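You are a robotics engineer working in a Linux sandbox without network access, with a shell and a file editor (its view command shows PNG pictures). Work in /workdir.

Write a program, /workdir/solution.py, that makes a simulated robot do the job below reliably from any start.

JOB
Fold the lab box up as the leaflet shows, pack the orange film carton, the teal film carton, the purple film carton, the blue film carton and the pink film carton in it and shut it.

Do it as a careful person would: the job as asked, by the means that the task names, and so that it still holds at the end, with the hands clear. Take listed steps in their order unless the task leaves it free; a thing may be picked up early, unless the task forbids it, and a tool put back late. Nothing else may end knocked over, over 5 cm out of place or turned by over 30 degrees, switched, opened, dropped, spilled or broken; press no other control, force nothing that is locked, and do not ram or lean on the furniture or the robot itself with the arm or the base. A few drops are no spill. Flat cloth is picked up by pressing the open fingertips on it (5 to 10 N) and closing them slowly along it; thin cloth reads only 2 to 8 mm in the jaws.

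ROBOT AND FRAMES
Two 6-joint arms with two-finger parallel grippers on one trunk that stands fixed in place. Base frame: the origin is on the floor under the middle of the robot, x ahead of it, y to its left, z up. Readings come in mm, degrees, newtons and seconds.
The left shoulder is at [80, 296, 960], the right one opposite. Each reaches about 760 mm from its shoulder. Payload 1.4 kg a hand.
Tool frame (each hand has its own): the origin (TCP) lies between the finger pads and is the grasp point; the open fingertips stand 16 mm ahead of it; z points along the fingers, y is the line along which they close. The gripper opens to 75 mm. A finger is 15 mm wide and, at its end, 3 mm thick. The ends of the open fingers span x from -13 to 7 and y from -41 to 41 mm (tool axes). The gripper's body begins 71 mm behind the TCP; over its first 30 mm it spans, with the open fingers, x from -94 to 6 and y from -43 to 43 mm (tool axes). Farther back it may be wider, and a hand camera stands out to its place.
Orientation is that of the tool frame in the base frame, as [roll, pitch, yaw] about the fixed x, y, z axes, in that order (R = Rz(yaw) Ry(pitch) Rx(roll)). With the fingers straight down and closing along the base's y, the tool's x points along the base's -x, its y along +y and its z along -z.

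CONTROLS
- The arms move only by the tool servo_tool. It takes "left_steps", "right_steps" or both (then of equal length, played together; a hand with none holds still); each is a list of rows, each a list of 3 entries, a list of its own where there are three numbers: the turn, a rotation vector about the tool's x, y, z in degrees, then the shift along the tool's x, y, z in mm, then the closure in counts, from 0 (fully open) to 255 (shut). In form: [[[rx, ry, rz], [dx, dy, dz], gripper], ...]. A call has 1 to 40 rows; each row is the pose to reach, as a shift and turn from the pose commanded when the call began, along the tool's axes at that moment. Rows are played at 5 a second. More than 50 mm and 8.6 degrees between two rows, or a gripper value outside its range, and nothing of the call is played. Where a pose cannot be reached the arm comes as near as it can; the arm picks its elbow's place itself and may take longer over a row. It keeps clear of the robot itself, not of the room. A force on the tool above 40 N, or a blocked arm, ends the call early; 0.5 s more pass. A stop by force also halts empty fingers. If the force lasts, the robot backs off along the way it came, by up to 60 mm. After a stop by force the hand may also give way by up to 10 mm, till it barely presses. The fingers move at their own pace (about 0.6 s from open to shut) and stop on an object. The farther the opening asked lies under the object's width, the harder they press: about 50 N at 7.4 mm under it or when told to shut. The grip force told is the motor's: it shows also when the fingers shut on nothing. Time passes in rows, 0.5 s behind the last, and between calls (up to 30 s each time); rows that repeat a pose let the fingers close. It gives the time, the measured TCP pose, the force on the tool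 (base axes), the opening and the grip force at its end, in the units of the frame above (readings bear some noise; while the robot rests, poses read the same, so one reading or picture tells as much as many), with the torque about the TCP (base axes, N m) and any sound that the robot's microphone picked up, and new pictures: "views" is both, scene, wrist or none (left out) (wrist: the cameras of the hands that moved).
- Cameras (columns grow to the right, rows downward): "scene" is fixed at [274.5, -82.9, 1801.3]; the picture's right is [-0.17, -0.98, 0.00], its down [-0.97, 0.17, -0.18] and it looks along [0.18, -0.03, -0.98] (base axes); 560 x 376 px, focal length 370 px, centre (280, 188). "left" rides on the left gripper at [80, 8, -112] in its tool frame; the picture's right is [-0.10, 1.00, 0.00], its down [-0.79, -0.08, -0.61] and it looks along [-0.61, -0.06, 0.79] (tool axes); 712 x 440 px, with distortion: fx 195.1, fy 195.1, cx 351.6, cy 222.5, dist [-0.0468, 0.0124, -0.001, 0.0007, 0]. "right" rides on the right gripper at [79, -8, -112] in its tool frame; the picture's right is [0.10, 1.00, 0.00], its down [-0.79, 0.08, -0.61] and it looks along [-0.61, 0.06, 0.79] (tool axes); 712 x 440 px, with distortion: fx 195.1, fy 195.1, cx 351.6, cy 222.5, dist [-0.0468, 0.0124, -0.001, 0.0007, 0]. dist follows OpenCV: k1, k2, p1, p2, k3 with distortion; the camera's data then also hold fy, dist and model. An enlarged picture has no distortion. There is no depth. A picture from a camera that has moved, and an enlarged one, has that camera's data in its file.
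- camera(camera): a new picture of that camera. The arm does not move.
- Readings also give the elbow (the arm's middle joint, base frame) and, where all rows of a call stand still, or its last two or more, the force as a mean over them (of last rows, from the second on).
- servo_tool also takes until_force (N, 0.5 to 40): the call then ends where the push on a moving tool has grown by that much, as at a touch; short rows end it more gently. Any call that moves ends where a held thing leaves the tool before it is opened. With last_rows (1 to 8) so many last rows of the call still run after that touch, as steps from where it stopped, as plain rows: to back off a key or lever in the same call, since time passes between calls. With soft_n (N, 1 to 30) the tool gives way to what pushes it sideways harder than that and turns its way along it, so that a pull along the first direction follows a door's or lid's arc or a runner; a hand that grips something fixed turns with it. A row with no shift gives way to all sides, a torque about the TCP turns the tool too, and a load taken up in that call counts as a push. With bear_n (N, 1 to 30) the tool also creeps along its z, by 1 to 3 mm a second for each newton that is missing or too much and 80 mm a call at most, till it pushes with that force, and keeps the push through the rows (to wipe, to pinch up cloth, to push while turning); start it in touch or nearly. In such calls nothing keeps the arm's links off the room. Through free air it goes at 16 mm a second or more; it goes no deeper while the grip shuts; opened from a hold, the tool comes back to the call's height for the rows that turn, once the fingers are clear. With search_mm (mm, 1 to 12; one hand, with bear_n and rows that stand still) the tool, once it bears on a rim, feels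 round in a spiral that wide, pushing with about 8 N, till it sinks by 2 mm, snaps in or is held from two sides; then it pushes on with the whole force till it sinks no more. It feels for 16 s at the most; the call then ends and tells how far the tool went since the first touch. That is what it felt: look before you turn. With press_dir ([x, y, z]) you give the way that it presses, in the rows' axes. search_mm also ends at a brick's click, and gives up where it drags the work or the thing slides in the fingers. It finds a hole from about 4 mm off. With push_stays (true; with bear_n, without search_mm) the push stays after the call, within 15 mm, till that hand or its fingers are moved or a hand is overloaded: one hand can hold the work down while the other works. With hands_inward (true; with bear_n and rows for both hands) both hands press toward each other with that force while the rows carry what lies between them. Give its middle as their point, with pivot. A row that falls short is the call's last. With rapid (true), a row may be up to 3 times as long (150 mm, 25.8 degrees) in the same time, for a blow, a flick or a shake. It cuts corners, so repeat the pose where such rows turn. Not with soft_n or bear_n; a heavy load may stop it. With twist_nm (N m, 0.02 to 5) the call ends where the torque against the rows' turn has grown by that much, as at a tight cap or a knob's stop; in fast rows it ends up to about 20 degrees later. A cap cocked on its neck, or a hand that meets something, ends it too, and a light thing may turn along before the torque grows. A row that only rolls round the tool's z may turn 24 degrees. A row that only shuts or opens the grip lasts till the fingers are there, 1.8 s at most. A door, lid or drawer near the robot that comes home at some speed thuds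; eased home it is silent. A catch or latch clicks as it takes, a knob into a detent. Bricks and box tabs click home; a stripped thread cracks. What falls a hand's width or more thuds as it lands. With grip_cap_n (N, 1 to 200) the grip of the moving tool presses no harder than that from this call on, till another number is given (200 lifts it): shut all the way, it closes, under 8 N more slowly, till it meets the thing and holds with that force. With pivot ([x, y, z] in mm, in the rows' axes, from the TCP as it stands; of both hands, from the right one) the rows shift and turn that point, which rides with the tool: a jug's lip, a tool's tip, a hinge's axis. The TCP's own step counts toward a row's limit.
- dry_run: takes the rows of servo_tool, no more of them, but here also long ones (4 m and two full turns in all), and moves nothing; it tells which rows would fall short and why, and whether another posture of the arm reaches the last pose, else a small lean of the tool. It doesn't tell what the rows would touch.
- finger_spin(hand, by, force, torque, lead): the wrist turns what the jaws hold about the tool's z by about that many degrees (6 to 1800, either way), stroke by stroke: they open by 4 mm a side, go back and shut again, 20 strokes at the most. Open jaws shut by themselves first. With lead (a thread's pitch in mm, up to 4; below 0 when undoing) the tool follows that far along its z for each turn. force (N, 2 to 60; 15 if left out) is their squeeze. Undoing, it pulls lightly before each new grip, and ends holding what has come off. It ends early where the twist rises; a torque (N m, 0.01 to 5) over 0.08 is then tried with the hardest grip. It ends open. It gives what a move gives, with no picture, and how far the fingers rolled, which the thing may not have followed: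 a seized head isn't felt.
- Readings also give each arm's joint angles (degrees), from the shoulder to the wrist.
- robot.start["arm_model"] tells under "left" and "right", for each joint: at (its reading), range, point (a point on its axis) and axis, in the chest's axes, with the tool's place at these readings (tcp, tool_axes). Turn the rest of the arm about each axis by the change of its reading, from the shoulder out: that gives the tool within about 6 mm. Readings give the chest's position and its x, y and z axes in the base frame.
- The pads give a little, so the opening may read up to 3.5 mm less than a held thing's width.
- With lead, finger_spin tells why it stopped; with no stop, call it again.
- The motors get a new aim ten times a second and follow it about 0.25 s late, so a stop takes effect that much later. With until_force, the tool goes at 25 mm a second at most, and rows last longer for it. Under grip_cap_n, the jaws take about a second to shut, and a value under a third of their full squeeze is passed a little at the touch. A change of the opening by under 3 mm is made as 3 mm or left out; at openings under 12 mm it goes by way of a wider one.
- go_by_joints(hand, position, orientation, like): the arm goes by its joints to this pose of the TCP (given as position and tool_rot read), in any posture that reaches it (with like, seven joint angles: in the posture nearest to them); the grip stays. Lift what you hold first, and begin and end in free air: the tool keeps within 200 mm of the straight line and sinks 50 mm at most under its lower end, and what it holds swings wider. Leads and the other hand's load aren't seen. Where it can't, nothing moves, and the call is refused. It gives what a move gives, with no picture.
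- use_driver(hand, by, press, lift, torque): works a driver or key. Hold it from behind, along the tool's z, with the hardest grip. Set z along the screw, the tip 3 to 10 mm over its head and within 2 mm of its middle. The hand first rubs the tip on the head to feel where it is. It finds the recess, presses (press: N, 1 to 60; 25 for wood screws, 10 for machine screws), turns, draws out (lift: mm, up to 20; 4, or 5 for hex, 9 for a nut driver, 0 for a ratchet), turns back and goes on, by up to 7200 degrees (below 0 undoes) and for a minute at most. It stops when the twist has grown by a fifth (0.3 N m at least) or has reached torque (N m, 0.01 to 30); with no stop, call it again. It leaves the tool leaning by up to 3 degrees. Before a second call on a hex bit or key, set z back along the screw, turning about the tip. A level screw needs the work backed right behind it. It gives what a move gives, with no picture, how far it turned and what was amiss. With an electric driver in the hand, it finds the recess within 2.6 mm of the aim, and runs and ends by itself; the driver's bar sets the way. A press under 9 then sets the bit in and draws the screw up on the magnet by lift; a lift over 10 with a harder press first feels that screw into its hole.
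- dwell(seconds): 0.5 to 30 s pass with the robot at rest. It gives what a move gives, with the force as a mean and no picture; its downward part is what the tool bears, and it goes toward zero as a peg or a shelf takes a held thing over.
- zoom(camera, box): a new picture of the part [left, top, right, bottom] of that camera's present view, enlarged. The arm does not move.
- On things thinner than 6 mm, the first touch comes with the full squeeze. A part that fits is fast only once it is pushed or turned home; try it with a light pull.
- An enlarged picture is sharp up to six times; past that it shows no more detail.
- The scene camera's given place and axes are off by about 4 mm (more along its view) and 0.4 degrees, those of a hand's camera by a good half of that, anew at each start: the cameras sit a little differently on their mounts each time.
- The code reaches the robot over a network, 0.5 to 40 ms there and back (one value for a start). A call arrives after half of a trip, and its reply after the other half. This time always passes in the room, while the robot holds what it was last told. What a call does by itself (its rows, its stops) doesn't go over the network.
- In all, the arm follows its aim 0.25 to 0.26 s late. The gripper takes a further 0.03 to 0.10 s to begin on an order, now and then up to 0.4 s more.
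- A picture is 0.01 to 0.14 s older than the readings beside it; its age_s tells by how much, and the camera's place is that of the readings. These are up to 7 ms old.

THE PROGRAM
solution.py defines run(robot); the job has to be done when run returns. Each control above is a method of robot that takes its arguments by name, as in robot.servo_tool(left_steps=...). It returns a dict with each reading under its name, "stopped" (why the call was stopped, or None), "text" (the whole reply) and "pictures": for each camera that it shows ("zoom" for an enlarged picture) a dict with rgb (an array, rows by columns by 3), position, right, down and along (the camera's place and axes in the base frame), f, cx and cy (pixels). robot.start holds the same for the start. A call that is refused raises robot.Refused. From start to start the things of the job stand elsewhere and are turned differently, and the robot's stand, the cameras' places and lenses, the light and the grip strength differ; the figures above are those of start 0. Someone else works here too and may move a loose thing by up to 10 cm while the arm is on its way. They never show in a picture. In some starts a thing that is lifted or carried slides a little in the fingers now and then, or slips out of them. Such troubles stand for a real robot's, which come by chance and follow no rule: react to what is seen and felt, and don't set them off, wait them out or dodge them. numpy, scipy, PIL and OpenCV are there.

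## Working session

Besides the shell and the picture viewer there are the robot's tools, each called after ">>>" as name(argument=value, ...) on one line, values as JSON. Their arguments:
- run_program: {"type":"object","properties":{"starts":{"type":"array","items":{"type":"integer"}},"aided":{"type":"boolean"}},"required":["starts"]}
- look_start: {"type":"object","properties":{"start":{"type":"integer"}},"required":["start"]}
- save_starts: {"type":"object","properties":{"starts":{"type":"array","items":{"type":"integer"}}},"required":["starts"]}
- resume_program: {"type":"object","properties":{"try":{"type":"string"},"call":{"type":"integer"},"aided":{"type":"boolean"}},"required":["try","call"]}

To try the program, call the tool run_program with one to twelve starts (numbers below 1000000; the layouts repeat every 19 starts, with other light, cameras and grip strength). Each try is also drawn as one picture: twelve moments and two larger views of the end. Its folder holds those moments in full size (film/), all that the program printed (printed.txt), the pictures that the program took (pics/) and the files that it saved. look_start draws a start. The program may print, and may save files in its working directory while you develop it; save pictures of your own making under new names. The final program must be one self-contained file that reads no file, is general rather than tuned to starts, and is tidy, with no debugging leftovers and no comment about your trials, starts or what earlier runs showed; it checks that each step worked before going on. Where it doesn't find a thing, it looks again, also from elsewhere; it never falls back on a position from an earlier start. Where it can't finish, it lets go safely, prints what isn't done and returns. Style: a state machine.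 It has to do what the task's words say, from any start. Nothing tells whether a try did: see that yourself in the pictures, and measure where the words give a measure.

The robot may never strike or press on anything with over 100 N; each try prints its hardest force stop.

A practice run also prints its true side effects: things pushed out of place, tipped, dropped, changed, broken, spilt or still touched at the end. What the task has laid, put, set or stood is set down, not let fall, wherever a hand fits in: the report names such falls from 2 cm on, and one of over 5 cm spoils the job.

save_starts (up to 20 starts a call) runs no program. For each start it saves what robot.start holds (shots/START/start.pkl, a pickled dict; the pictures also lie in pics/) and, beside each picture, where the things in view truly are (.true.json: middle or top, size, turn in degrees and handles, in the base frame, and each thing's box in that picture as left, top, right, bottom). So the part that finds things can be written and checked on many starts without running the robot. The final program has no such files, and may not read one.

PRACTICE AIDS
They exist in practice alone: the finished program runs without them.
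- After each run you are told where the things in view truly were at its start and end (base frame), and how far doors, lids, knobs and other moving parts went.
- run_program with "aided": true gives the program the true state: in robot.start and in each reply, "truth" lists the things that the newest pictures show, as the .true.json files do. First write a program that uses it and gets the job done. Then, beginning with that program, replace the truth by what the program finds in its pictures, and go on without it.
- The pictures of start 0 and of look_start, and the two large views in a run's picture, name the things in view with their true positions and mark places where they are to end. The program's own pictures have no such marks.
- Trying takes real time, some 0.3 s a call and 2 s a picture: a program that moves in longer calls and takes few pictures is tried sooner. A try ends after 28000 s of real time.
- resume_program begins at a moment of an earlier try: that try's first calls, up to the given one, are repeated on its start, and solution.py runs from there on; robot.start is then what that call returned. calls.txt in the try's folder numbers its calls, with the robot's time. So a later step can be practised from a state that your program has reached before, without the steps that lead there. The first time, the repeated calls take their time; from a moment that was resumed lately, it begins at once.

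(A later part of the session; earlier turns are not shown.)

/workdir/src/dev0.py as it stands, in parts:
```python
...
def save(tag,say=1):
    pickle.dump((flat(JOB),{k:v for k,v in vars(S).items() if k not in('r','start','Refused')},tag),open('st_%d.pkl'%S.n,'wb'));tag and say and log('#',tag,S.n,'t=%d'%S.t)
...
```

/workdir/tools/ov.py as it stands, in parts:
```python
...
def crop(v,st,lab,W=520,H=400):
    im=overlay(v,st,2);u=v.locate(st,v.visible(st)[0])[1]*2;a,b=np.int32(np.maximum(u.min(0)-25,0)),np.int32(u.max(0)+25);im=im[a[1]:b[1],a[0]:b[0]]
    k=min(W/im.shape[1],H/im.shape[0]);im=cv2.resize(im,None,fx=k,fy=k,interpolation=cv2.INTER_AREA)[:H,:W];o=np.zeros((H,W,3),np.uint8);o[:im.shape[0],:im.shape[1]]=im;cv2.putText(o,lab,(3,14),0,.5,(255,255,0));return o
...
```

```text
truly, at the start (base frame, mm): lab box middle [308.0, 1.0, 741.0], turned -161.0 degrees; orange film carton middle [442.0, 168.0, 754.0], turned -90.0 degrees; lab box inside top [309.0, -1.0, 743.0], turned -161.0 degrees; teal film carton middle [546.0, 31.0, 754.0], turned -67.0 degrees; purple film carton middle [549.0, -65.0, 754.0], turned 73.0 degrees; blue film carton middle [540.0, -246.0, 758.0], turned 4.0 degrees; pink film carton middle [543.0, -338.0, 758.0], turned 111.0 degrees; lab box lid flap middle [403.0, -271.0, 741.0], turned to 0.0 degrees (shut 90.0, open 0.0); lab box lid middle [373.0, -185.0, 741.0], turned to 0.0 degrees (shut 90.0, open 0.0); lab box right lid wing middle [284.0, -219.0, 741.0], turned to 0.0 degrees (shut 90.0, open 0.0); lab box left lid wing middle [464.0, -156.0, 741.0], turned to 0.0 degrees (shut 90.0, open 0.0); lab box front wall middle [275.0, 96.0, 741.0], turned to -0.0 degrees (shut 90.0, open 0.0); lab box wall top middle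 [266.0, 121.0, 741.0], turned to -0.0 degrees (shut 90.0, open 0.0); lab box inner wall middle [257.0, 147.0, 741.0], turned to 0.0 degrees (shut 90.0, open 0.0); lab box right front ear middle [175.0, 62.0, 741.0], turned to -0.0 degrees (shut 90.0, open 0.0); lab box back wall middle [342.0, -95.0, 741.0], turned to -0.0 degrees (shut 90.0, open 0.0)
truly, at the end (base frame, mm): lab box middle [346.0, 33.0, 741.0], turned -179.0 degrees; lab box inside top [346.0, 31.0, 743.0], turned -179.0 degrees; yellow-dotted cap middle [315.0, 375.0, 746.0], turned 90.0 degrees; blue-dotted cap middle [410.0, 375.0, 746.0], turned 90.0 degrees; green-taped lens middle [315.0, 465.0, 773.0], turned -105.0 degrees; lab box wall top middle [345.0, 106.0, 789.0], turned to 93.8 degrees (shut 90.0, open 0.0); white-taped lens middle [415.0, 465.0, 776.0], turned -95.0 degrees; green-dotted cap middle [220.0, 435.0, 746.0], turned 90.0 degrees; lab box front wall middle [345.0, 110.0, 766.0], turned to 89.4 degrees (shut 90.0, open 0.0); lab box inner wall middle [345.0, 103.0, 765.0], turned to 85.3 degrees (shut 90.0, open 0.0); blue-taped lens middle [315.0, 560.0, 769.0], turned -80.0 degrees; lab box back wall middle [348.0, -45.0, 766.0], turned to 87.5 degrees (shut 90.0, open 0.0); lab box lid middle [347.0, 26.0, 786.0], turned to 95.1 degrees (shut 90.0, open 0.0); lab box left back ear middle [403.0, -39.0, 766.0], turned to 89.4 degrees (shut 90.0, open 0.0); lab box right side middle [265.0, 31.0, 766.0], turned to 89.8 degrees (shut 90.0, open 0.0); yellow-taped lens middle [415.0, 560.0, 763.0], turned -70.0 degrees
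truly, parts that move: lab box lid flap turns from 90 (shut) to 0 (open) degrees: 0 at the start, 0 to 110.5 on the way, 84.6 at the end; lab box lid turns from 90 (shut) to 0 (open) degrees: 0 at the start, -21.2 to 95.1 on the way, 95.1 at the end; lab box right lid wing turns from 90 (shut) to 0 (open) degrees: 0 at the start, 0 to 156.2 on the way, 89.6 at the end; lab box left lid wing turns from 90 (shut) to 0 (open) degrees: 0 at the start, 0 to 159.8 on the way, 94.6 at the end; lab box front wall turns from 90 (shut) to 0 (open) degrees: -0 at the start, -0.1 to 90.7 on the way, 89.4 at the end; lab box wall top turns from 90 (shut) to 0 (open) degrees: -0 at the start, -0 to 97.5 on the way, 93.8 at the end; lab box inner wall turns from 90 (shut) to 0 (open) degrees: 0 at the start, 0 to 110.5 on the way, 85.3 at the end; lab box right front ear turns from 90 (shut) to 0 (open) degrees: -0 at the start, -24 to 147.9 on the way, 89.6 at the end
The box is folded, packed and shut.

start 264: the program ran to its end; ended at 1922 s after 865 calls; force stops 0; side effects: none; picture: runs/143_start264/film.png
truly, at the start (base frame, mm): lab box middle [349.0, 66.0, 741.0], turned -173.0 degrees; orange film carton middle [577.0, 151.0, 754.0], turned -70.0 degrees; lab box inside top [349.0, 64.0, 743.0], turned -173.0 degrees; teal film carton middle [582.0, 30.0, 754.0], turned -98.0 degrees; purple film carton middle [520.0, 50.0, 754.0], turned -84.0 degrees; blue film carton middle [550.0, -120.0, 758.0], turned -85.0 degrees; pink film carton middle [518.0, -232.0, 758.0], turned 179.0 degrees; lab box front wall middle [337.0, 166.0, 741.0], turned to -0.0 degrees (shut 90.0, open 0.0); lab box wall top middle [333.0, 193.0, 741.0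], turned to -0.0 degrees (shut 90.0, open 0.0); lab box right front ear middle [232.0, 155.0, 741.0], turned to -0.0 degrees (shut 90.0, open 0.0); lab box inner wall middle [330.0, 220.0, 741.0], turned to 0.0 degrees (shut 90.0, open 0.0); lab box right side middle [244.0, 53.0, 741.0], turned to -0.0 degrees (shut 90.0, open 0.0); lab box right lid wing middle [279.0, -143.0, 741.0], turned to 0.0 degrees (shut 90.0, open 0.0); lab box lid middle [373.0, -129.0, 741.0], turned to 0.0 degrees (shut 90.0, open 0.0); lab box left front ear middle [441.0, 181.0, 741.0], turned to -0.0 degrees (shut 90.0, open 0.0); lab box lid flap middle [384.0, -219.0, 741.0], turned to 0.0 degrees (shut 90.0, open 0.0)
truly, at the end (base frame, mm): lab box middle [341.0, 22.0, 741.0], turned -179.0 degrees; lab box inside top [341.0, 20.0, 743.0], turned -179.0 degrees; lab box wall top middle [340.0, 95.0, 789.0], turned to 90.9 degrees (shut 90.0, open 0.0); yellow-dotted cap middle [315.0, 475.0, 746.0], turned 90.0 degrees; lab box front wall middle [339.0, 99.0, 766.0], turned to 89.4 degrees (shut 90.0, open 0.0); lab box right front ear middle [287.0, 94.0, 766.0], turned to 89.6 degrees (shut 90.0, open 0.0); lab box inner wall middle [340.0, 91.0, 766.0], turned to 88.2 degrees (shut 90.0, open 0.0); blue-dotted cap middle [410.0, 475.0, 746.0], turned 90.0 degrees; lab box back wall middle [343.0, -56.0, 766.0], turned to 87.5 degrees (shut 90.0, open 0.0); green-taped lens middle [315.0, 565.0, 773.0], turned -105.0 degrees; lab box left back ear middle [397.0, -50.0, 766.0], turned to 89.9 degrees (shut 90.0, open 0.0); green-dotted cap middle [220.0, 535.0, 746.0], turned 90.0 degrees; lab box lid middle [341.0, 15.0, 788.0], turned to 93.9 degrees (shut 90.0, open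 0.0); white-taped lens middle [415.0, 565.0, 776.0], turned -95.0 degrees; lab box right side middle [260.0, 20.0, 766.0], turned to 89.6 degrees (shut 90.0, open 0.0); lab box right lid wing middle [264.0, 16.0, 769.0], turned to 90.1 degrees (shut 90.0, open 0.0)
truly, parts that move: lab box front wall turns from 90 (shut) to 0 (open) degrees: -0 at the start, -0.1 to 90.5 on the way, 89.4 at the end; lab box wall top turns from 90 (shut) to 0 (open) degrees: -0 at the start, -0.6 to 92.4 on the way, 90.9 at the end; lab box right front ear turns from 90 (shut) to 0 (open) degrees: -0 at the start, -27.9 to 139.4 on the way, 89.6 at the end; lab box inner wall turns from 90 (shut) to 0 (open) degrees: 0 at the start, 0 to 127.9 on the way, 88.2 at the end; lab box right side turns from 90 (shut) to 0 (open) degrees: -0 at the start, -0 to 146.5 on the way, 89.6 at the end; lab box right lid wing turns from 90 (shut) to 0 (open) degrees: 0 at the start, 0 to 153.1 on the way, 90.1 at the end; lab box lid turns from 90 (shut) to 0 (open) degrees: 0 at the start, -20.3 to 93.9 on the way, 93.9 at the end; lab box left front ear turns from 90 (shut) to 0 (open) degrees: -0 at the start, -27.9 to 142.8 on the way, 89.6 at the end
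The box is folded, packed and shut.

start 265: the program ran to its end; ended at 1954 s after 882 calls; force stops 0; side effects: none; picture: runs/143_start265/film.png
truly, at the start (base frame, mm): lab box middle [350.0, -60.0, 741.0], turned 163.0 degrees; orange film carton middle [502.0, 275.0, 754.0], turned 11.0 degrees; lab box inside top [349.0, -62.0, 743.0], turned 163.0 degrees; teal film carton middle [492.0, 148.0, 754.0], turned -36.0 degrees; purple film carton middle [585.0, -269.0, 754.0], turned -175.0 degrees; blue film carton middle [547.0, -58.0, 758.0], turned -26.0 degrees; pink film carton middle [540.0, -157.0, 758.0], turned -168.0 degrees; yellow-dotted cap middle [315.0, 475.0, 746.0], turned 90.0 degrees; green-taped lens middle [315.0, 565.0, 773.0], turned -105.0 degrees; green-dotted cap middle [220.0, 535.0, 746.0], turned 90.0 degrees; blue-dotted cap middle [410.0, 475.0, 746.0], turned 90.0 degrees; white-taped lens middle [415.0, 565.0, 776.0], turned -95.0 degrees; lab box lid flap middle [267.0, -335.0, 741.0], turned to 0.0 degrees (shut 90.0, open 0.0); grey lens cup middle [220.0, 625.0, 750.0], turned 90.0 degrees; blue-taped lens middle [315.0, 660.0, 769.0], turned -80.0 degrees; lab box left lid wing middle [383.0, -278.0, 741.0], turned to 0.0 degrees (shut 90.0, open 0.0)
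truly, at the end (base frame, mm): lab box middle [347.0, 27.0, 741.0], turned -178.0 degrees; lab box wall top middle [345.0, 101.0, 789.0], turned to 93.1 degrees (shut 90.0, open 0.0); lab box front wall middle [345.0, 104.0, 766.0], turned to 89.4 degrees (shut 90.0, open 0.0); lab box inner wall middle [345.0, 97.0, 765.0], turned to 86.0 degrees (shut 90.0, open 0.0); blue-dotted cap middle [410.0, 475.0, 746.0], turned 90.0 degrees; lab box back wall middle [350.0, -50.0, 766.0], turned to 87.5 degrees (shut 90.0, open 0.0); lab box lid middle [348.0, 20.0, 786.0], turned to 95.0 degrees (shut 90.0, open 0.0); lab box left back ear middle [404.0, -44.0, 766.0], turned to 89.4 degrees (shut 90.0, open 0.0); lab box right side middle [266.0, 25.0, 766.0], turned to 89.7 degrees (shut 90.0, open 0.0); lab box right lid wing middle [270.0, 20.0, 768.0], turned to 89.4 degrees (shut 90.0, open 0.0); lab box left side middle [429.0, 30.0, 766.0], turned to 89.7 degrees (shut 90.0, open 0.0); white-dotted cap middle [500.0, 610.0, 746.0], turned 90.0 degrees
truly, parts that move: lab box lid flap turns from 90 (shut) to 0 (open) degrees: 0 at the start, 0 to 107.6 on the way, 84.6 at the end; lab box left lid wing turns from 90 (shut) to 0 (open) degrees: 0 at the start, 0 to 159.4 on the way, 94.5 at the end; lab box inner wall turns from 90 (shut) to 0 (open) degrees: 0 at the start, 0 to 133.8 on the way, 86 at the end; lab box right front ear turns from 90 (shut) to 0 (open) degrees: -0 at the start, -27.6 to 144.9 on the way, 89.6 at the end; lab box wall top turns from 90 (shut) to 0 (open) degrees: -0 at the start, -0.4 to 95 on the way, 93.1 at the end; lab box lid turns from 90 (shut) to 0 (open) degrees: -0 at the start, -14.5 to 95 on the way, 95 at the end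; lab box right lid wing turns from 90 (shut) to 0 (open) degrees: 0 at the start, 0 to 151.6 on the way, 89.4 at the end; lab box back wall turns from 90 (shut) to 0 (open) degrees: -0 at the start, -1 to 90.5 on the way, 87.5 at the end
The box is folded, packed and shut.

start 266: the program ran to its end; ended at 1940 s after 864 calls; force stops 0; side effects: none; picture: runs/143_start266/film.png
truly, at the start (base frame, mm): lab box middle [394.0, 88.0, 741.0], turned 159.0 degrees; orange film carton middle [564.0, 309.0, 754.0], turned -103.0 degrees; lab box inside top [393.0, 86.0, 743.0], turned 159.0 degrees; teal film carton middle [630.0, 189.0, 754.0], turned -91.0 degrees; purple film carton middle [604.0, 58.0, 754.0], turned 5.0 degrees; blue film carton middle [562.0, -58.0, 758.0], turned 20.0 degrees; pink film carton middle [727.0, -179.0, 758.0], turned 44.0 degrees; lab box right front ear middle [333.0, 222.0, 741.0], turned to -0.0 degrees (shut 90.0, open 0.0); lab box right side middle [296.0, 126.0, 741.0], turned to -0.0 degrees (shut 90.0, open 0.0); lab box front wall middle [431.0, 182.0, 741.0], turned to -0.0 degrees (shut 90.0, open 0.0); lab box wall top middle [441.0, 207.0, 741.0], turned to -0.0 degrees (shut 90.0, open 0.0); lab box inner wall middle [450.0, 233.0, 741.0], turned to 0.0 degrees (shut 90.0, open 0.0); lab box right back ear middle [259.0, 33.0, 741.0], turned to 0.0 degrees (shut 90.0, open 0.0); lab box left front ear middle [530.0, 145.0, 741.0], turned to -0.0 degrees (shut 90.0, open 0.0); lab box back wall middle [357.0, -6.0, 741.0], turned to -0.0 degrees (shut 90.0, open 0.0); lab box left side middle [492.0, 50.0, 741.0], turned to -0.0 degrees (shut 90.0, open 0.0)
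truly, at the end (base frame, mm): lab box middle [354.0, 23.0, 741.0], turned -177.0 degrees; lab box inside top [355.0, 22.0, 743.0], turned -177.0 degrees; lab box wall top middle [351.0, 97.0, 789.0], turned to 93.4 degrees (shut 90.0, open 0.0); lab box front wall middle [350.0, 100.0, 766.0], turned to 89.4 degrees (shut 90.0, open 0.0); lab box inner wall middle [351.0, 93.0, 765.0], turned to 85.7 degrees (shut 90.0, open 0.0); lab box back wall middle [359.0, -54.0, 766.0], turned to 87.6 degrees (shut 90.0, open 0.0); yellow-dotted cap middle [415.0, 525.0, 746.0], turned 90.0 degrees; lab box left back ear middle [413.0, -47.0, 765.0], turned to 89.4 degrees (shut 90.0, open 0.0); lab box lid middle [355.0, 16.0, 786.0], turned to 95.1 degrees (shut 90.0, open 0.0); lab box right side middle [273.0, 19.0, 766.0], turned to 89.8 degrees (shut 90.0, open 0.0); lab box right lid wing middle [278.0, 15.0, 768.0], turned to 90.0 degrees (shut 90.0, open 0.0); green-dotted cap middle [320.0, 585.0, 746.0], turned 90.0 degrees; lab box left side middle [436.0, 28.0, 766.0], turned to 90.0 degrees (shut 90.0, open 0.0); lab box left lid wing middle [429.0, 23.0, 768.0], turned to 96.7 degrees (shut 90.0, open 0.0); blue-dotted cap middle [510.0, 525.0, 746.0], turned 90.0 degrees; white-taped lens middle [515.0, 615.0, 776.0], turned -95.0 degrees
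truly, parts that move: lab box right front ear turns from 90 (shut) to 0 (open) degrees: -0 at the start, -27.9 to 147.6 on the way, 89.6 at the end; lab box right side turns from 90 (shut) to 0 (open) degrees: -0 at the start, -0 to 146.5 on the way, 89.8 at the end; lab box front wall turns from 90 (shut) to 0 (open) degrees: -0 at the start, -0.1 to 90.6 on the way, 89.4 at the end; lab box wall top turns from 90 (shut) to 0 (open) degrees: -0 at the start, -0.5 to 95 on the way, 93.4 at the end; lab box inner wall turns from 90 (shut) to 0 (open) degrees: 0 at the start, 0 to 138.6 on the way, 85.7 at the end; lab box right back ear turns from 90 (shut) to 0 (open) degrees: 0 at the start, -27.9 to 152.5 on the way, 89.4 at the end; lab box left front ear turns from 90 (shut) to 0 (open) degrees: -0 at the start, -37.1 to 136 on the way, 89.6 at the end; lab box back wall turns from 90 (shut) to 0 (open) degrees: -0 at the start, -0.9 to 90.5 on the way, 87.6 at the end
The box is folded, packed and shut.

start 267: the program ran to its end; ended at 1921 s after 881 calls; force stops 0; side effects: none; picture: runs/143_start267/film.png
truly, at the start (base frame, mm): lab box middle [362.0, -31.0, 741.0], turned 170.0 degrees; orange film carton middle [397.0, 204.0, 754.0], turned -136.0 degrees; lab box inside top [362.0, -33.0, 743.0], turned 170.0 degrees; teal film carton middle [584.0, 69.0, 754.0], turned 102.0 degrees; purple film carton middle [585.0, -30.0, 754.0], turned -62.0 degrees; blue film carton middle [531.0, -116.0, 758.0], turned -18.0 degrees; pink film carton middle [530.0, -267.0, 758.0], turned 175.0 degrees; lab box back wall middle [345.0, -131.0, 741.0], turned to -0.0 degrees (shut 90.0, open 0.0); lab box inner wall middle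 [389.0, 121.0, 741.0], turned to 0.0 degrees (shut 90.0, open 0.0); lab box right back ear middle [241.0, -112.0, 741.0], turned to 0.0 degrees (shut 90.0, open 0.0); lab box wall top middle [384.0, 95.0, 741.0], turned to -0.0 degrees (shut 90.0, open 0.0); lab box front wall middle [380.0, 68.0, 741.0], turned to -0.0 degrees (shut 90.0, open 0.0); lab box lid middle [328.0, -225.0, 741.0], turned to 0.0 degrees (shut 90.0, open 0.0); lab box right front ear middle [276.0, 88.0, 741.0], turned to -0.0 degrees (shut 90.0, open 0.0); lab box right side middle [258.0, -13.0, 741.0], turned to -0.0 degrees (shut 90.0, open 0.0); lab box right lid wing middle [234.0, -211.0, 741.0], turned to 0.0 degrees (shut 90.0, open 0.0)
truly, at the end (base frame, mm): lab box middle [352.0, 20.0, 741.0], turned -178.0 degrees; lab box inside top [352.0, 19.0, 743.0], turned -178.0 degrees; yellow-dotted cap middle [365.0, 425.0, 746.0], turned 90.0 degrees; lab box wall top middle [350.0, 94.0, 789.0], turned to 94.7 degrees (shut 90.0, open 0.0); blue-dotted cap middle [460.0, 425.0, 746.0], turned 90.0 degrees; lab box front wall middle [350.0, 97.0, 766.0], turned to 89.4 degrees (shut 90.0, open 0.0); green-dotted cap middle [270.0, 485.0, 746.0], turned 90.0 degrees; green-taped lens middle [365.0, 515.0, 773.0], turned -105.0 degrees; lab box inner wall middle [350.0, 90.0, 765.0], turned to 84.4 degrees (shut 90.0, open 0.0); lab box back wall middle [354.0, -57.0, 766.0], turned to 87.5 degrees (shut 90.0, open 0.0); white-taped lens middle [465.0, 515.0, 776.0], turned -95.0 degrees; lab box left back ear middle [409.0, -52.0, 766.0], turned to 89.4 degrees (shut 90.0, open 0.0); lab box lid middle [352.0, 13.0, 787.0], turned to 94.7 degrees (shut 90.0, open 0.0); lab box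 right side middle [270.0, 18.0, 766.0], turned to 89.8 degrees (shut 90.0, open 0.0); lab box right lid wing middle [275.0, 13.0, 768.0], turned to 89.6 degrees (shut 90.0, open 0.0); grey lens cup middle [270.0, 575.0, 750.0], turned 90.0 degrees
truly, parts that move: lab box back wall turns from 90 (shut) to 0 (open) degrees: -0 at the start, -0.2 to 90.5 on the way, 87.5 at the end; lab box inner wall turns from 90 (shut) to 0 (open) degrees: 0 at the start, 0 to 105.5 on the way, 84.4 at the end; lab box right back ear turns from 90 (shut) to 0 (open) degrees: 0 at the start, -27.9 to 155.2 on the way, 89.5 at the end; lab box wall top turns from 90 (shut) to 0 (open) degrees: -0 at the start, -0.6 to 96.3 on the way, 94.7 at the end; lab box front wall turns from 90 (shut) to 0 (open) degrees: -0 at the start, -0.1 to 90.5 on the way, 89.4 at the end; lab box lid turns from 90 (shut) to 0 (open) degrees: 0 at the start, -21.1 to 94.8 on the way, 94.7 at the end; lab box right front ear turns from 90 (shut) to 0 (open) degrees: -0 at the start, -27.9 to 146.3 on the way, 89.6 at the end; lab box right side turns from 90 (shut) to 0 (open) degrees: -0 at the start, -0 to 146.5 on the way, 89.8 at the end
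The box is folded, packed and shut.

start 268: the program ran to its end; ended at 1983 s after 885 calls; force stops 0; side effects: none; picture: runs/143_start268/film.png
truly, at the start (base frame, mm): lab box middle [422.0, -67.0, 741.0], turned 167.0 degrees; orange film carton middle [570.0, 229.0, 754.0], turned -51.0 degrees; lab box inside top [422.0, -69.0, 743.0], turned 167.0 degrees; teal film carton middle [655.0, 147.0, 754.0], turned 85.0 degrees; purple film carton middle [631.0, 18.0, 754.0], turned 16.0 degrees; blue film carton middle [610.0, -171.0, 758.0], turned -50.0 degrees; pink film carton middle [720.0, -283.0, 758.0], turned -173.0 degrees; lab box lid flap middle [358.0, -347.0, 741.0], turned to 0.0 degrees (shut 90.0, open 0.0); lab box right front ear middle [342.0, 56.0, 741.0], turned to -0.0 degrees (shut 90.0, open 0.0); lab box inner wall middle [457.0, 84.0, 741.0], turned to 0.0 degrees (shut 90.0, open 0.0); lab box wall top middle [451.0, 58.0, 741.0], turned to -0.0 degrees (shut 90.0, open 0.0); lab box front wall middle [445.0, 31.0, 741.0], turned to -0.0 degrees (shut 90.0, open 0.0); lab box right side middle [319.0, -43.0, 741.0], turned to 0.0 degrees (shut 90.0, open 0.0); lab box lid middle [379.0, -258.0, 741.0], turned to 0.0 degrees (shut 90.0, open 0.0); lab box right lid wing middle [285.0, -240.0, 741.0], turned to 0.0 degrees (shut 90.0, open 0.0); lab box left lid wing middle [471.0, -282.0, 741.0], turned to 0.0 degrees (shut 90.0, open 0.0)
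truly, at the end (base frame, mm): lab box middle [344.0, 25.0, 741.0], turned -179.0 degrees; lab box inside top [344.0, 23.0, 743.0], turned -179.0 degrees; yellow-dotted cap middle [415.0, 425.0, 746.0], turned 90.0 degrees; lab box wall top middle [342.0, 98.0, 789.0], turned to 93.3 degrees (shut 90.0, open 0.0); lab box front wall middle [342.0, 101.0, 766.0], turned to 89.4 degrees (shut 90.0, open 0.0); green-dotted cap middle [320.0, 485.0, 746.0], turned 90.0 degrees; lab box inner wall middle [342.0, 94.0, 765.0], turned to 85.8 degrees (shut 90.0, open 0.0); green-taped lens middle [415.0, 515.0, 773.0], turned -105.0 degrees; blue-dotted cap middle [510.0, 425.0, 746.0], turned 90.0 degrees; lab box back wall middle [346.0, -53.0, 766.0], turned to 87.5 degrees (shut 90.0, open 0.0); lab box left back ear middle [400.0, -48.0, 766.0], turned to 89.4 degrees (shut 90.0, open 0.0); lab box lid middle [344.0, 17.0, 786.0], turned to 94.9 degrees (shut 90.0, open 0.0); lab box right side middle [262.0, 23.0, 766.0], turned to 89.7 degrees (shut 90.0, open 0.0); white-taped lens middle [515.0, 515.0, 776.0], turned -95.0 degrees; lab box right lid wing middle [267.0, 18.0, 768.0], turned to 89.4 degrees (shut 90.0, open 0.0); grey lens cup middle [320.0, 575.0, 750.0], turned 90.0 degrees
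truly, parts that move: lab box lid flap turns from 90 (shut) to 0 (open) degrees: 0 at the start, 0 to 109.7 on the way, 84.7 at the end; lab box right front ear turns from 90 (shut) to 0 (open) degrees: -0 at the start, -27.1 to 145.9 on the way, 89.6 at the end; lab box inner wall turns from 90 (shut) to 0 (open) degrees: 0 at the start, 0 to 129 on the way, 85.8 at the end; lab box wall top turns from 90 (shut) to 0 (open) degrees: -0 at the start, -0.4 to 95 on the way, 93.3 at the end; lab box front wall turns from 90 (shut) to 0 (open) degrees: -0 at the start, -0.1 to 90.6 on the way, 89.4 at the end; lab box right side turns from 90 (shut) to 0 (open) degrees: 0 at the start, 0 to 145.8 on the way, 89.7 at the end; lab box lid turns from 90 (shut) to 0 (open) degrees: 0 at the start, -17.9 to 95 on the way, 94.9 at the end; lab box right lid wing turns from 90 (shut) to 0 (open) degrees: 0 at the start, 0 to 154.3 on the way, 89.4 at the end
The box is folded, packed and shut.

start 269: the program ran to its end; ended at 2090 s after 942 calls; force stops 0; side effects: none; picture: runs/143_start269/film.png
truly, at the start (base frame, mm): lab box middle [376.0, -61.0, 741.0], turned 152.0 degrees; orange film carton middle [604.0, 83.0, 754.0], turned 18.0 degrees; lab box inside top [376.0, -63.0, 743.0], turned 152.0 degrees; teal film carton middle [483.0, 250.0, 754.0], turned 126.0 degrees; purple film carton middle [548.0, -154.0, 754.0], turned 103.0 degrees; blue film carton middle [506.0, -279.0, 758.0], turned -110.0 degrees; pink film carton middle [624.0, -52.0, 758.0], turned 89.0 degrees; lab box right front ear middle [331.0, 79.0, 741.0], turned to -0.0 degrees (shut 90.0, open 0.0); lab box back wall middle [329.0, -150.0, 741.0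], turned to -0.0 degrees (shut 90.0, open 0.0); lab box left back ear middle [423.0, -199.0, 741.0], turned to 0.0 degrees (shut 90.0, open 0.0); lab box lid middle [285.0, -235.0, 741.0], turned to 0.0 degrees (shut 90.0, open 0.0); lab box left lid wing middle [368.0, -282.0, 741.0], turned to 0.0 degrees (shut 90.0, open 0.0); lab box right side middle [283.0, -12.0, 741.0], turned to 0.0 degrees (shut 90.0, open 0.0); lab box wall top middle [436.0, 52.0, 741.0], turned to -0.0 degrees (shut 90.0, open 0.0); lab box front wall middle [423.0, 28.0, 741.0], turned to -0.0 degrees (shut 90.0, open 0.0); lab box left side middle [470.0, -110.0, 741.0], turned to -0.0 degrees (shut 90.0, open 0.0)
truly, at the end (base frame, mm): lab box middle [345.0, 22.0, 741.0], turned -179.0 degrees; lab box inside top [345.0, 20.0, 743.0], turned -179.0 degrees; yellow-dotted cap middle [365.0, 425.0, 746.0], turned 90.0 degrees; lab box wall top middle [344.0, 96.0, 789.0], turned to 93.2 degrees (shut 90.0, open 0.0); blue-dotted cap middle [460.0, 425.0, 746.0], turned 90.0 degrees; lab box front wall middle [344.0, 99.0, 766.0], turned to 89.4 degrees (shut 90.0, open 0.0); lab box inner wall middle [344.0, 92.0, 765.0], turned to 86.0 degrees (shut 90.0, open 0.0); lab box lid flap middle [344.0, 87.0, 763.0], turned to 84.6 degrees (shut 90.0, open 0.0); lab box back wall middle [346.0, -56.0, 766.0], turned to 87.6 degrees (shut 90.0, open 0.0); white-taped lens middle [465.0, 515.0, 776.0], turned -95.0 degrees; lab box left back ear middle [401.0, -51.0, 766.0], turned to 89.4 degrees (shut 90.0, open 0.0); lab box lid middle [345.0, 15.0, 786.0], turned to 95.1 degrees (shut 90.0, open 0.0); lab box right side middle [263.0, 21.0, 766.0], turned to 89.7 degrees (shut 90.0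, open 0.0); lab box right lid wing middle [268.0, 16.0, 768.0], turned to 89.8 degrees (shut 90.0, open 0.0); lab box left side middle [427.0, 23.0, 766.0], turned to 89.7 degrees (shut 90.0, open 0.0); white-dotted cap middle [550.0, 560.0, 746.0], turned 90.0 degrees
truly, parts that move: lab box right front ear turns from 90 (shut) to 0 (open) degrees: -0 at the start, -27 to 142.8 on the way, 89.6 at the end; lab box back wall turns from 90 (shut) to 0 (open) degrees: -0 at the start, -0.2 to 90.5 on the way, 87.6 at the end; lab box left back ear turns from 90 (shut) to 0 (open) degrees: 0 at the start, -44.2 to 154.6 on the way, 89.4 at the end; lab box lid turns from 90 (shut) to 0 (open) degrees: 0 at the start, -18.7 to 95.1 on the way, 95.1 at the end; lab box left lid wing turns from 90 (shut) to 0 (open) degrees: 0 at the start, 0 to 163.2 on the way, 96.7 at the end; lab box right side turns from 90 (shut) to 0 (open) degrees: 0 at the start, 0 to 145.8 on the way, 89.7 at the end; lab box wall top turns from 90 (shut) to 0 (open) degrees: -0 at the start, -0.2 to 94.8 on the way, 93.2 at the end; lab box front wall turns from 90 (shut) to 0 (open) degrees: -0 at the start, -0.1 to 90.6 on the way, 89.4 at the end
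The box is folded, packed and shut.

start 270: the program ran to its end; ended at 1952 s after 882 calls; force stops 0; side effects: none; picture: runs/143_start270/film.png
truly, at the start (base frame, mm): lab box middle [332.0, 152.0, 741.0], turned -179.0 degrees; orange film carton middle [531.0, 88.0, 754.0], turned 21.0 degrees; lab box inside top [332.0, 151.0, 743.0], turned -179.0 degrees; teal film carton middle [627.0, 211.0, 754.0], turned -11.0 degrees; purple film carton middle [522.0, 15.0, 754.0], turned -11.0 degrees; blue film carton middle [504.0, -87.0, 758.0], turned -10.0 degrees; pink film carton middle [524.0, -215.0, 758.0], turned 40.0 degrees; lab box front wall middle [330.0, 253.0, 741.0], turned to -0.0 degrees (shut 90.0, open 0.0); lab box wall top middle [330.0, 281.0, 741.0], turned to -0.0 degrees (shut 90.0, open 0.0); lab box left side middle [437.0, 154.0, 741.0], turned to -0.0 degrees (shut 90.0, open 0.0); lab box left front ear middle [436.0, 256.0, 741.0], turned to -0.0 degrees (shut 90.0, open 0.0); lab box inner wall middle [330.0, 308.0, 741.0], turned to 0.0 degrees (shut 90.0, open 0.0); lab box right side middle [226.0, 151.0, 741.0], turned to -0.0 degrees (shut 90.0, open 0.0); lab box lid flap middle [335.0, -135.0, 741.0], turned to 0.0 degrees (shut 90.0, open 0.0); lab box right front ear middle [225.0, 254.0, 741.0], turned to -0.0 degrees (shut 90.0, open 0.0); lab box back wall middle [333.0, 52.0, 741.0], turned to -0.0 degrees (shut 90.0, open 0.0)
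truly, at the end (base frame, mm): lab box middle [351.0, 22.0, 741.0], turned -179.0 degrees; lab box inside top [351.0, 21.0, 743.0], turned -179.0 degrees; lab box wall top middle [349.0, 96.0, 790.0], turned to 90.4 degrees (shut 90.0, open 0.0); yellow-dotted cap middle [315.0, 475.0, 746.0], turned 90.0 degrees; lab box front wall middle [349.0, 99.0, 766.0], turned to 89.4 degrees (shut 90.0, open 0.0); lab box inner wall middle [349.0, 92.0, 766.0], turned to 88.8 degrees (shut 90.0, open 0.0); blue-dotted cap middle [410.0, 475.0, 746.0], turned 90.0 degrees; lab box back wall middle [353.0, -55.0, 766.0], turned to 87.7 degrees (shut 90.0, open 0.0); lab box left back ear middle [407.0, -49.0, 766.0], turned to 89.8 degrees (shut 90.0, open 0.0); green-dotted cap middle [220.0, 535.0, 746.0], turned 90.0 degrees; lab box lid middle [351.0, 16.0, 786.0], turned to 94.9 degrees (shut 90.0, open 0.0); lab box right side middle [269.0, 21.0, 766.0], turned to 89.7 degrees (shut 90.0, open 0.0); lab box right lid wing middle [274.0, 16.0, 768.0], turned to 88.6 degrees (shut 90.0, open 0.0); lab box left side middle [433.0, 24.0, 766.0], turned to 89.7 degrees (shut 90.0, open 0.0); blue-taped lens middle [315.0, 660.0, 769.0], turned -80.0 degrees; white-dotted cap middle [500.0, 610.0, 746.0], turned 90.0 degrees
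truly, parts that move: lab box front wall turns from 90 (shut) to 0 (open) degrees: -0 at the start, -0.1 to 90.6 on the way, 89.4 at the end; lab box wall top turns from 90 (shut) to 0 (open) degrees: -0 at the start, -0.4 to 91.9 on the way, 90.4 at the end; lab box left side turns from 90 (shut) to 0 (open) degrees: -0 at the start, -0 to 146.9 on the way, 89.7 at the end; lab box left front ear turns from 90 (shut) to 0 (open) degrees: -0 at the start, -29 to 139.7 on the way, 89.6 at the end; lab box inner wall turns from 90 (shut) to 0 (open) degrees: 0 at the start, 0 to 129 on the way, 88.8 at the end; lab box right side turns from 90 (shut) to 0 (open) degrees: -0 at the start, -0 to 145.1 on the way, 89.7 at the end; lab box lid flap turns from 90 (shut) to 0 (open) degrees: 0 at the start, 0 to 107.4 on the way, 84.8 at the end; lab box right front ear turns from 90 (shut) to 0 (open) degrees: -0 at the start, -25.1 to 146 on the way, 89.6 at the end
The box is folded, packed and shut.

start 271: the program ran to its end; ended at 1948 s after 877 calls; force stops 1, the hardest at 40 N; side effects: none; picture: runs/143_start271/film.png
truly, at the start (base frame, mm): lab box middle [328.0, 95.0, 741.0], turned 176.0 degrees; orange film carton middle [562.0, 38.0, 754.0], turned 94.0 degrees; lab box inside top [328.0, 93.0, 743.0], turned 176.0 degrees; teal film carton middle [519.0, -58.0, 754.0], turned 64.0 degrees; purple film carton middle [525.0, 155.0, 754.0], turned 114.0 degrees; blue film carton middle [514.0, -152.0, 758.0], turned -91.0 degrees; pink film carton middle [354.0, -290.0, 758.0], turned -5.0 degrees; lab box right side middle [223.0, 103.0, 741.0], turned to -0.0 degrees (shut 90.0, open 0.0); lab box front wall middle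 [336.0, 196.0, 741.0], turned to -0.0 degrees (shut 90.0, open 0.0); lab box lid middle [314.0, -101.0, 741.0], turned to 0.0 degrees (shut 90.0, open 0.0); lab box back wall middle [321.0, -6.0, 741.0], turned to -0.0 degrees (shut 90.0, open 0.0); lab box wall top middle [338.0, 223.0, 741.0], turned to -0.0 degrees (shut 90.0, open 0.0); lab box left side middle [434.0, 87.0, 741.0], turned to -0.0 degrees (shut 90.0, open 0.0); lab box lid flap middle [307.0, -191.0, 741.0], turned to 0.0 degrees (shut 90.0, open 0.0); lab box right front ear middle [231.0, 205.0, 741.0], turned to -0.0 degrees (shut 90.0, open 0.0); lab box right back ear middle [216.0, 3.0, 741.0], turned to 0.0 degrees (shut 90.0, open 0.0)
truly, at the end (base frame, mm): lab box middle [350.0, 20.0, 741.0], turned -179.0 degrees; lab box inside top [350.0, 19.0, 743.0], turned -179.0 degrees; yellow-dotted cap middle [315.0, 425.0, 746.0], turned 90.0 degrees; blue-dotted cap middle [410.0, 425.0, 746.0], turned 90.0 degrees; lab box wall top middle [348.0, 94.0, 789.0], turned to 93.3 degrees (shut 90.0, open 0.0); lab box front wall middle [348.0, 97.0, 766.0], turned to 89.4 degrees (shut 90.0, open 0.0); green-taped lens middle [315.0, 515.0, 773.0], turned -105.0 degrees; lab box inner wall middle [348.0, 90.0, 765.0], turned to 85.9 degrees (shut 90.0, open 0.0); white-taped lens middle [415.0, 515.0, 776.0], turned -95.0 degrees; lab box back wall middle [351.0, -57.0, 766.0], turned to 87.5 degrees (shut 90.0, open 0.0); lab box left back ear middle [406.0, -52.0, 765.0], turned to 89.4 degrees (shut 90.0, open 0.0); lab box lid middle [350.0, 13.0, 786.0], turned to 95.1 degrees (shut 90.0, open 0.0); lab box right side middle [268.0, 18.0, 766.0], turned to 89.8 degrees (shut 90.0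, open 0.0); lab box right lid wing middle [273.0, 14.0, 768.0], turned to 90.2 degrees (shut 90.0, open 0.0); lab box left side middle [431.0, 22.0, 766.0], turned to 90.1 degrees (shut 90.0, open 0.0); white-dotted cap middle [500.0, 560.0, 746.0], turned 90.0 degrees
truly, parts that move: lab box right side turns from 90 (shut) to 0 (open) degrees: -0 at the start, -0 to 146.5 on the way, 89.8 at the end; lab box front wall turns from 90 (shut) to 0 (open) degrees: -0 at the start, -0.1 to 90.6 on the way, 89.4 at the end; lab box lid turns from 90 (shut) to 0 (open) degrees: 0 at the start, -19.8 to 95.1 on the way, 95.1 at the end; lab box back wall turns from 90 (shut) to 0 (open) degrees: -0 at the start, -0.1 to 90.5 on the way, 87.5 at the end; lab box wall top turns from 90 (shut) to 0 (open) degrees: -0 at the start, -0.4 to 95 on the way, 93.3 at the end; lab box left side turns from 90 (shut) to 0 (open) degrees: -0 at the start, -0 to 150.5 on the way, 90.1 at the end; lab box lid flap turns from 90 (shut) to 0 (open) degrees: 0 at the start, 0 to 107.6 on the way, 84.6 at the end; lab box right front ear turns from 90 (shut) to 0 (open) degrees: -0 at the start, -27.9 to 149.8 on the way, 89.6 at the end
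The box is folded, packed and shut.
```

```bash
cd /workdir && ls runs/143_start260 runs/143_start260/film; ls runs/143_start260/pics | tail -30; grep -n "force on the tool\|passed its limit" runs/143_start271/calls.txt | head; tail -5 runs/143_start260/calls.txt | cut -c1-200
```

```text
runs/143_start260:
calls.txt
film
film.png
pics
printed.txt
solution.py

runs/143_start260/film:
00_0s.png
01_52s.png
02_108s.png
03_175s.png
04_278s.png
05_446s.png
06_708s.png
07_878s.png
08_1100s.png
09_1367s.png
10_1697s.png
11_2059s.png
899_left.json
899_left.png
908_left.json
908_left.png
913_right.json
913_right.png
921_right.json
921_right.png
924_right.json
924_right.png
925_right.json
925_right.png
934_right.json
934_right.png
939_left.json
939_left.png
951_left.json
951_left.png
953_left.json
953_left.png
955_left.json
955_left.png
959_left.json
959_left.png
961_left.json
961_left.png
969_left.json
969_left.png
970_left.json
970_left.png
901 2048.0 s go_by_joints
902 2048.0 s camera
903 2053.7 s camera
904 2058.0 s servo_tool
905 2058.8 s go_by_joints
```

View /workdir/runs/143_start271/film.png

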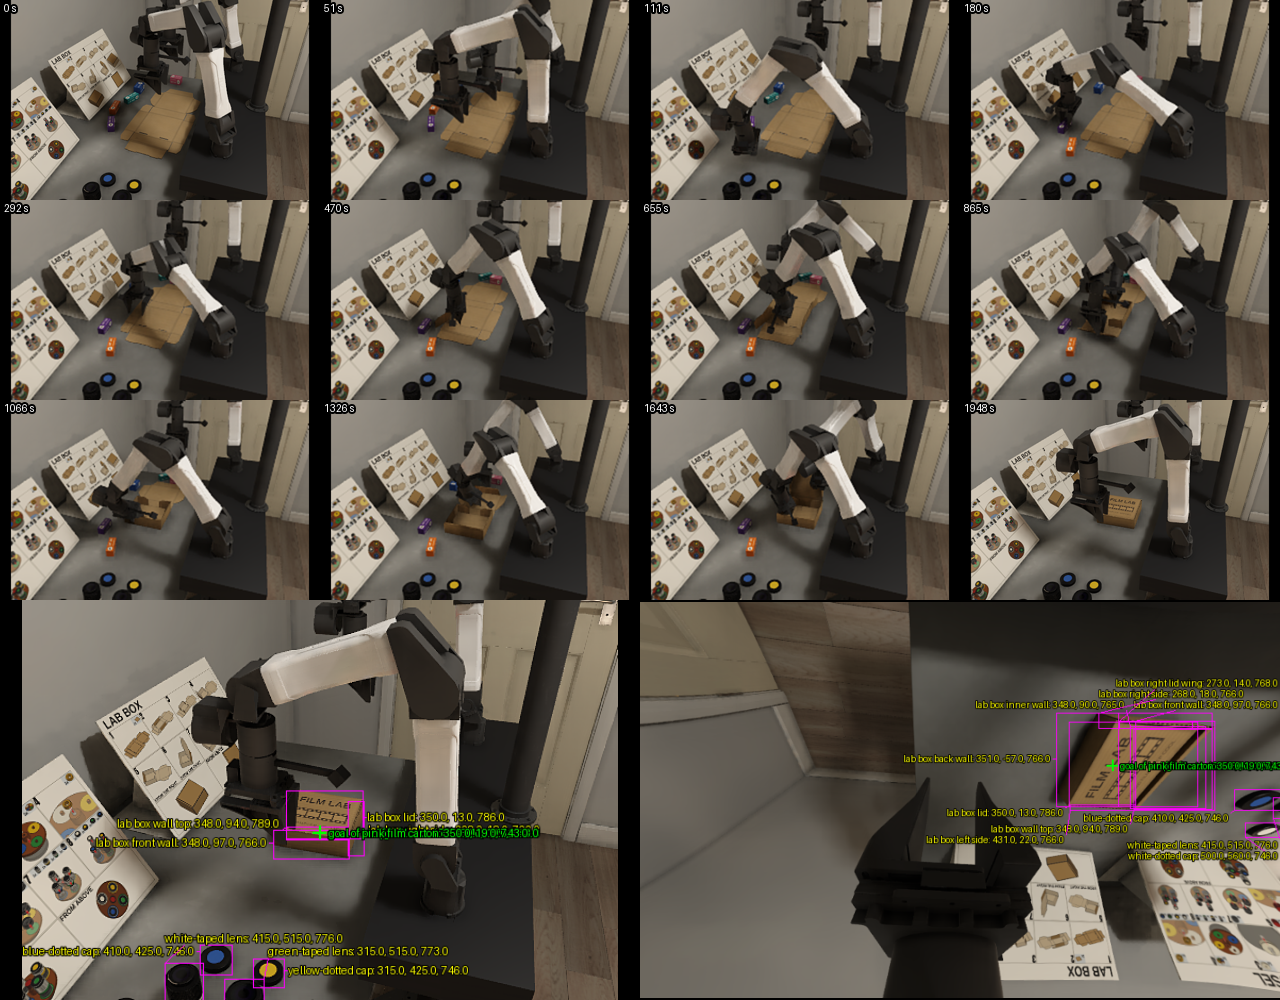

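```bash
cd /workdir && cat > tools/final_check.py <<'EOF'
import sys,glob,os,json,re
import numpy as np, cv2
from PIL import Image, ImageDraw
sys.path.insert(0,'/workdir')
os.chdir('/workdir')
n=sys.argv[1]
H={"orange":(17,10,.5),"teal":(180,22,.3),"purple":(272,26,.28),"blue":(222,14,.42),"pink":(336,22,.29)}
tiles=[]
for d in sorted(glob.glob(f'runs/{n}_*')):
    ps=sorted(glob.glob(d+'/pics/*.png'),key=lambda p:int(os.path.basename(p).split('_')[0]))
    # last picture taken from above the box (camera looks steeply down)
    best=None
    for p in ps[::-1]:
        j=json.load(open(p[:-4]+'.json'))
        if abs(j['position'][1]-50)<115 and j['along'][2]<-0.7 and j['position'][2]>940:
            best=p;break
    row=[]
    for p in (best,ps[-1]):
        im=Image.open(p).convert('RGB')
        a=np.asarray(im).astype(float); a=np.clip(255*(a/ np.percentile(a,99))**0.75,0,255).astype('uint8')
        im=Image.fromarray(a).crop((212,40,492,290) if p==best else (192,0,512,286)).resize((280,250))
        ImageDraw.Draw(im).text((3,3),d[-3:]+' '+os.path.basename(p),fill=(255,255,0))
        row.append(np.asarray(im))
    tiles.append(np.hstack(row))
while len(tiles)%3: tiles.append(np.zeros_like(tiles[0]))
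Image.fromarray(np.vstack([np.hstack(tiles[i:i+3]) for i in range(0,len(tiles),3)])).save('view/fc.png')
EOF
python3 tools/final_check.py 143
```

```text
(no output)
```

View /workdir/view/fc.png

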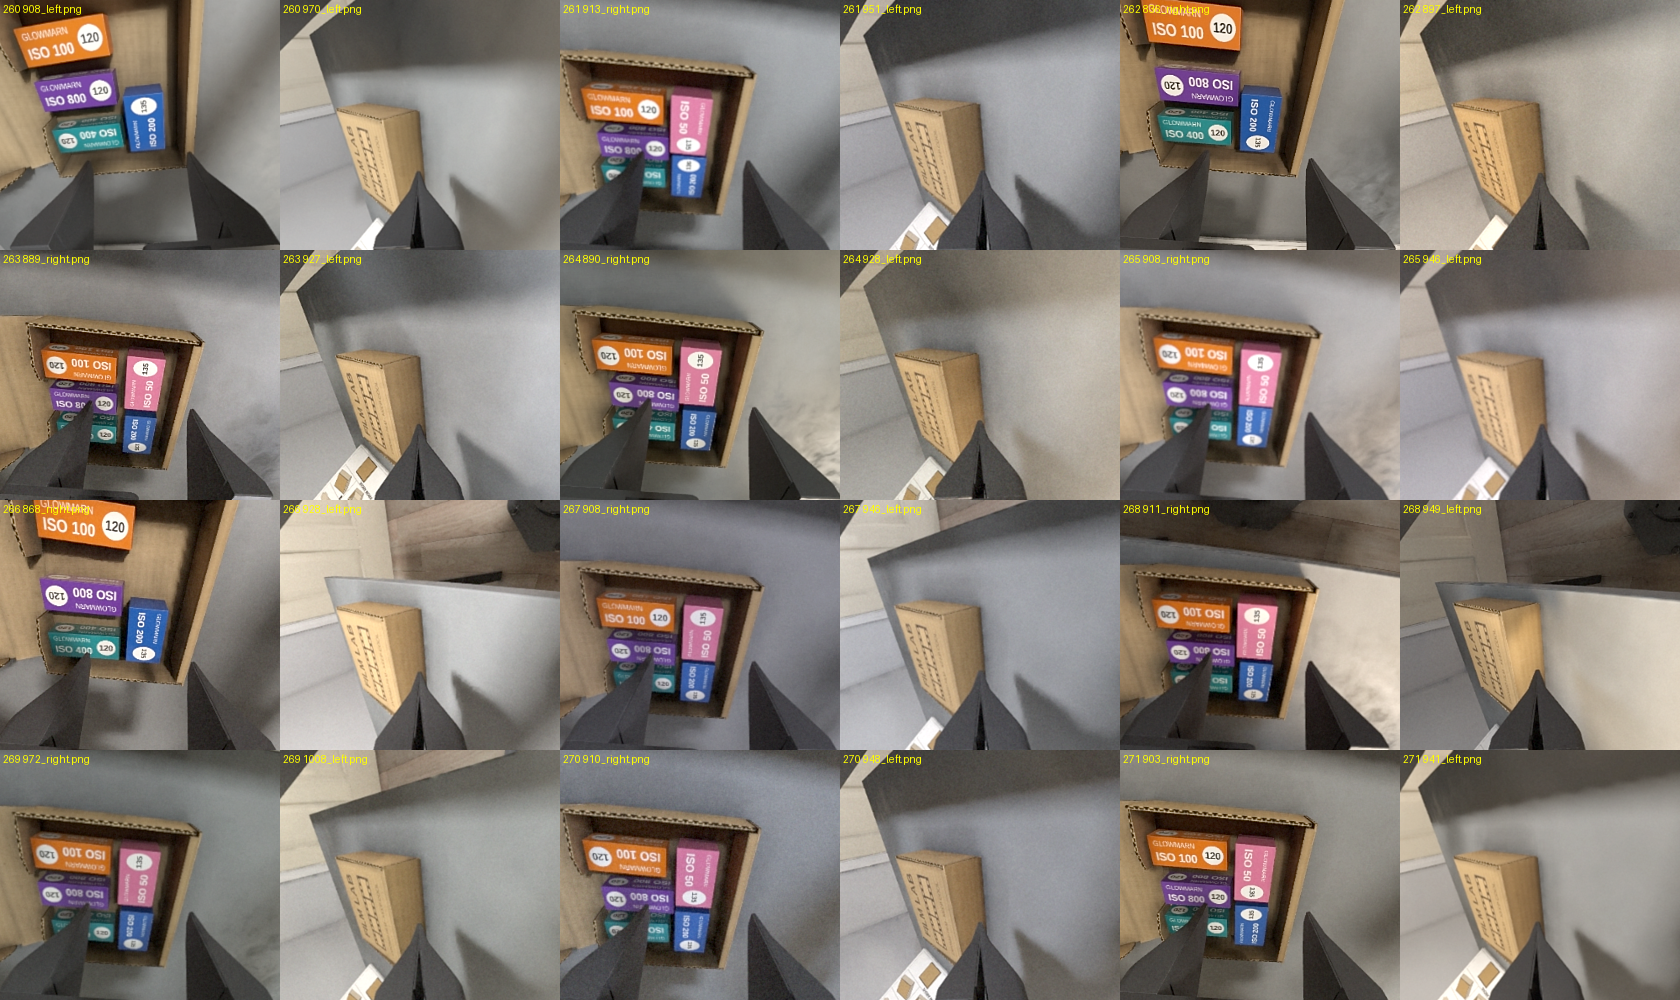

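```bash
cd /workdir && python3 - <<'EOF'
import glob,os,numpy as np
from PIL import Image,ImageDraw
rows=[]
for s in (260,262,266):
    ps=sorted(glob.glob(f'runs/143_start{s}/pics/*_right.png'),key=lambda p:int(os.path.basename(p).split('_')[0]))
    p=ps[-1]
    a=np.asarray(Image.open(p).convert('RGB')).astype(float); a=np.clip(255*(a/np.percentile(a,99))**0.75,0,255).astype('uint8')
    im=Image.fromarray(a).crop((160,0,540,330)); ImageDraw.Draw(im).text((3,3),p[9:],fill=(255,255,0)); rows.append(np.asarray(im))
Image.fromarray(np.hstack(rows)).save('view/fc2.png')
EOF
grep -c . runs/143_start271/calls.txt; grep -v "servo_tool$\|camera$\|go_by_joints$\|dwell$\|zoom$" runs/143_start*/calls.txt | cut -c1-170 | head -60
```

```text
877
```

View /workdir/view/fc2.png

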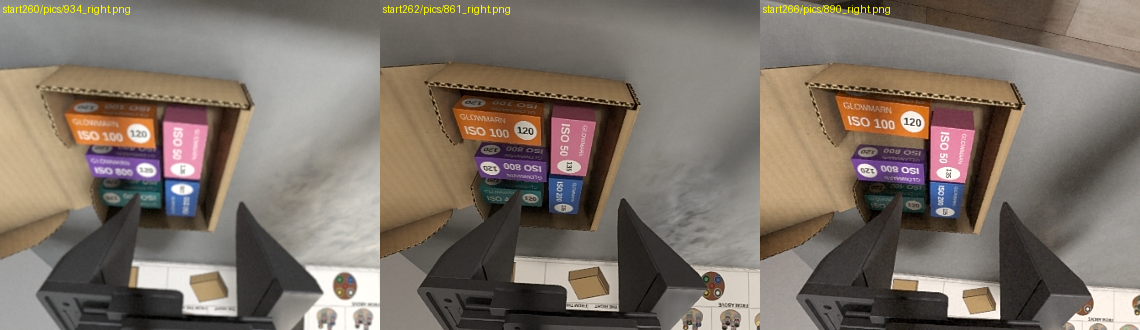

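```bash
cd /workdir && ls view | head -80; ls runs | head -12; ls runs/002*/pics runs/003*/pics | head -40
```

```text
D.pkl
a.png
b.png
bare_5.npy
caldata.pkl
camstat0.pkl
camstat1.pkl
col.pkl
dry.pkl
fc.png
fc2.png
final_v1.py
final_v2_untested.py
final_v3.py
free.pkl
h_old.py
layouts.pkl
lidstat0.pkl
lidstat1.pkl
loose0.pkl
loose1.pkl
m.png
m47.png
r0.txt
rect.png
replay_107_11.pkl
replay_107_19.pkl
replay_107_2.pkl
replay_107_4.pkl
replay_107_7.pkl
replay_107_8.pkl
replay_136_226.pkl
replay_136_227.pkl
replay_136_228.pkl
replay_136_229.pkl
replay_136_230.pkl
replay_136_231.pkl
replay_136_232.pkl
replay_136_234.pkl
replay_136_236.pkl
replay_136_237.pkl
replay_138_235.pkl
shots_106.pkl
table_13.pkl
table_18.pkl
table_2.pkl
table_5.pkl
table_9.pkl
truthprinter.py
002_start0
003_start1
003_start20
003_start5
004_start0
004_start16
005_start8
006_start8
007_start8
008_start10
009_start8
010_start8ls: cannot access 'runs/002*/pics': No such file or directory
ls: cannot access 'runs/003*/pics': No such file or directory
```

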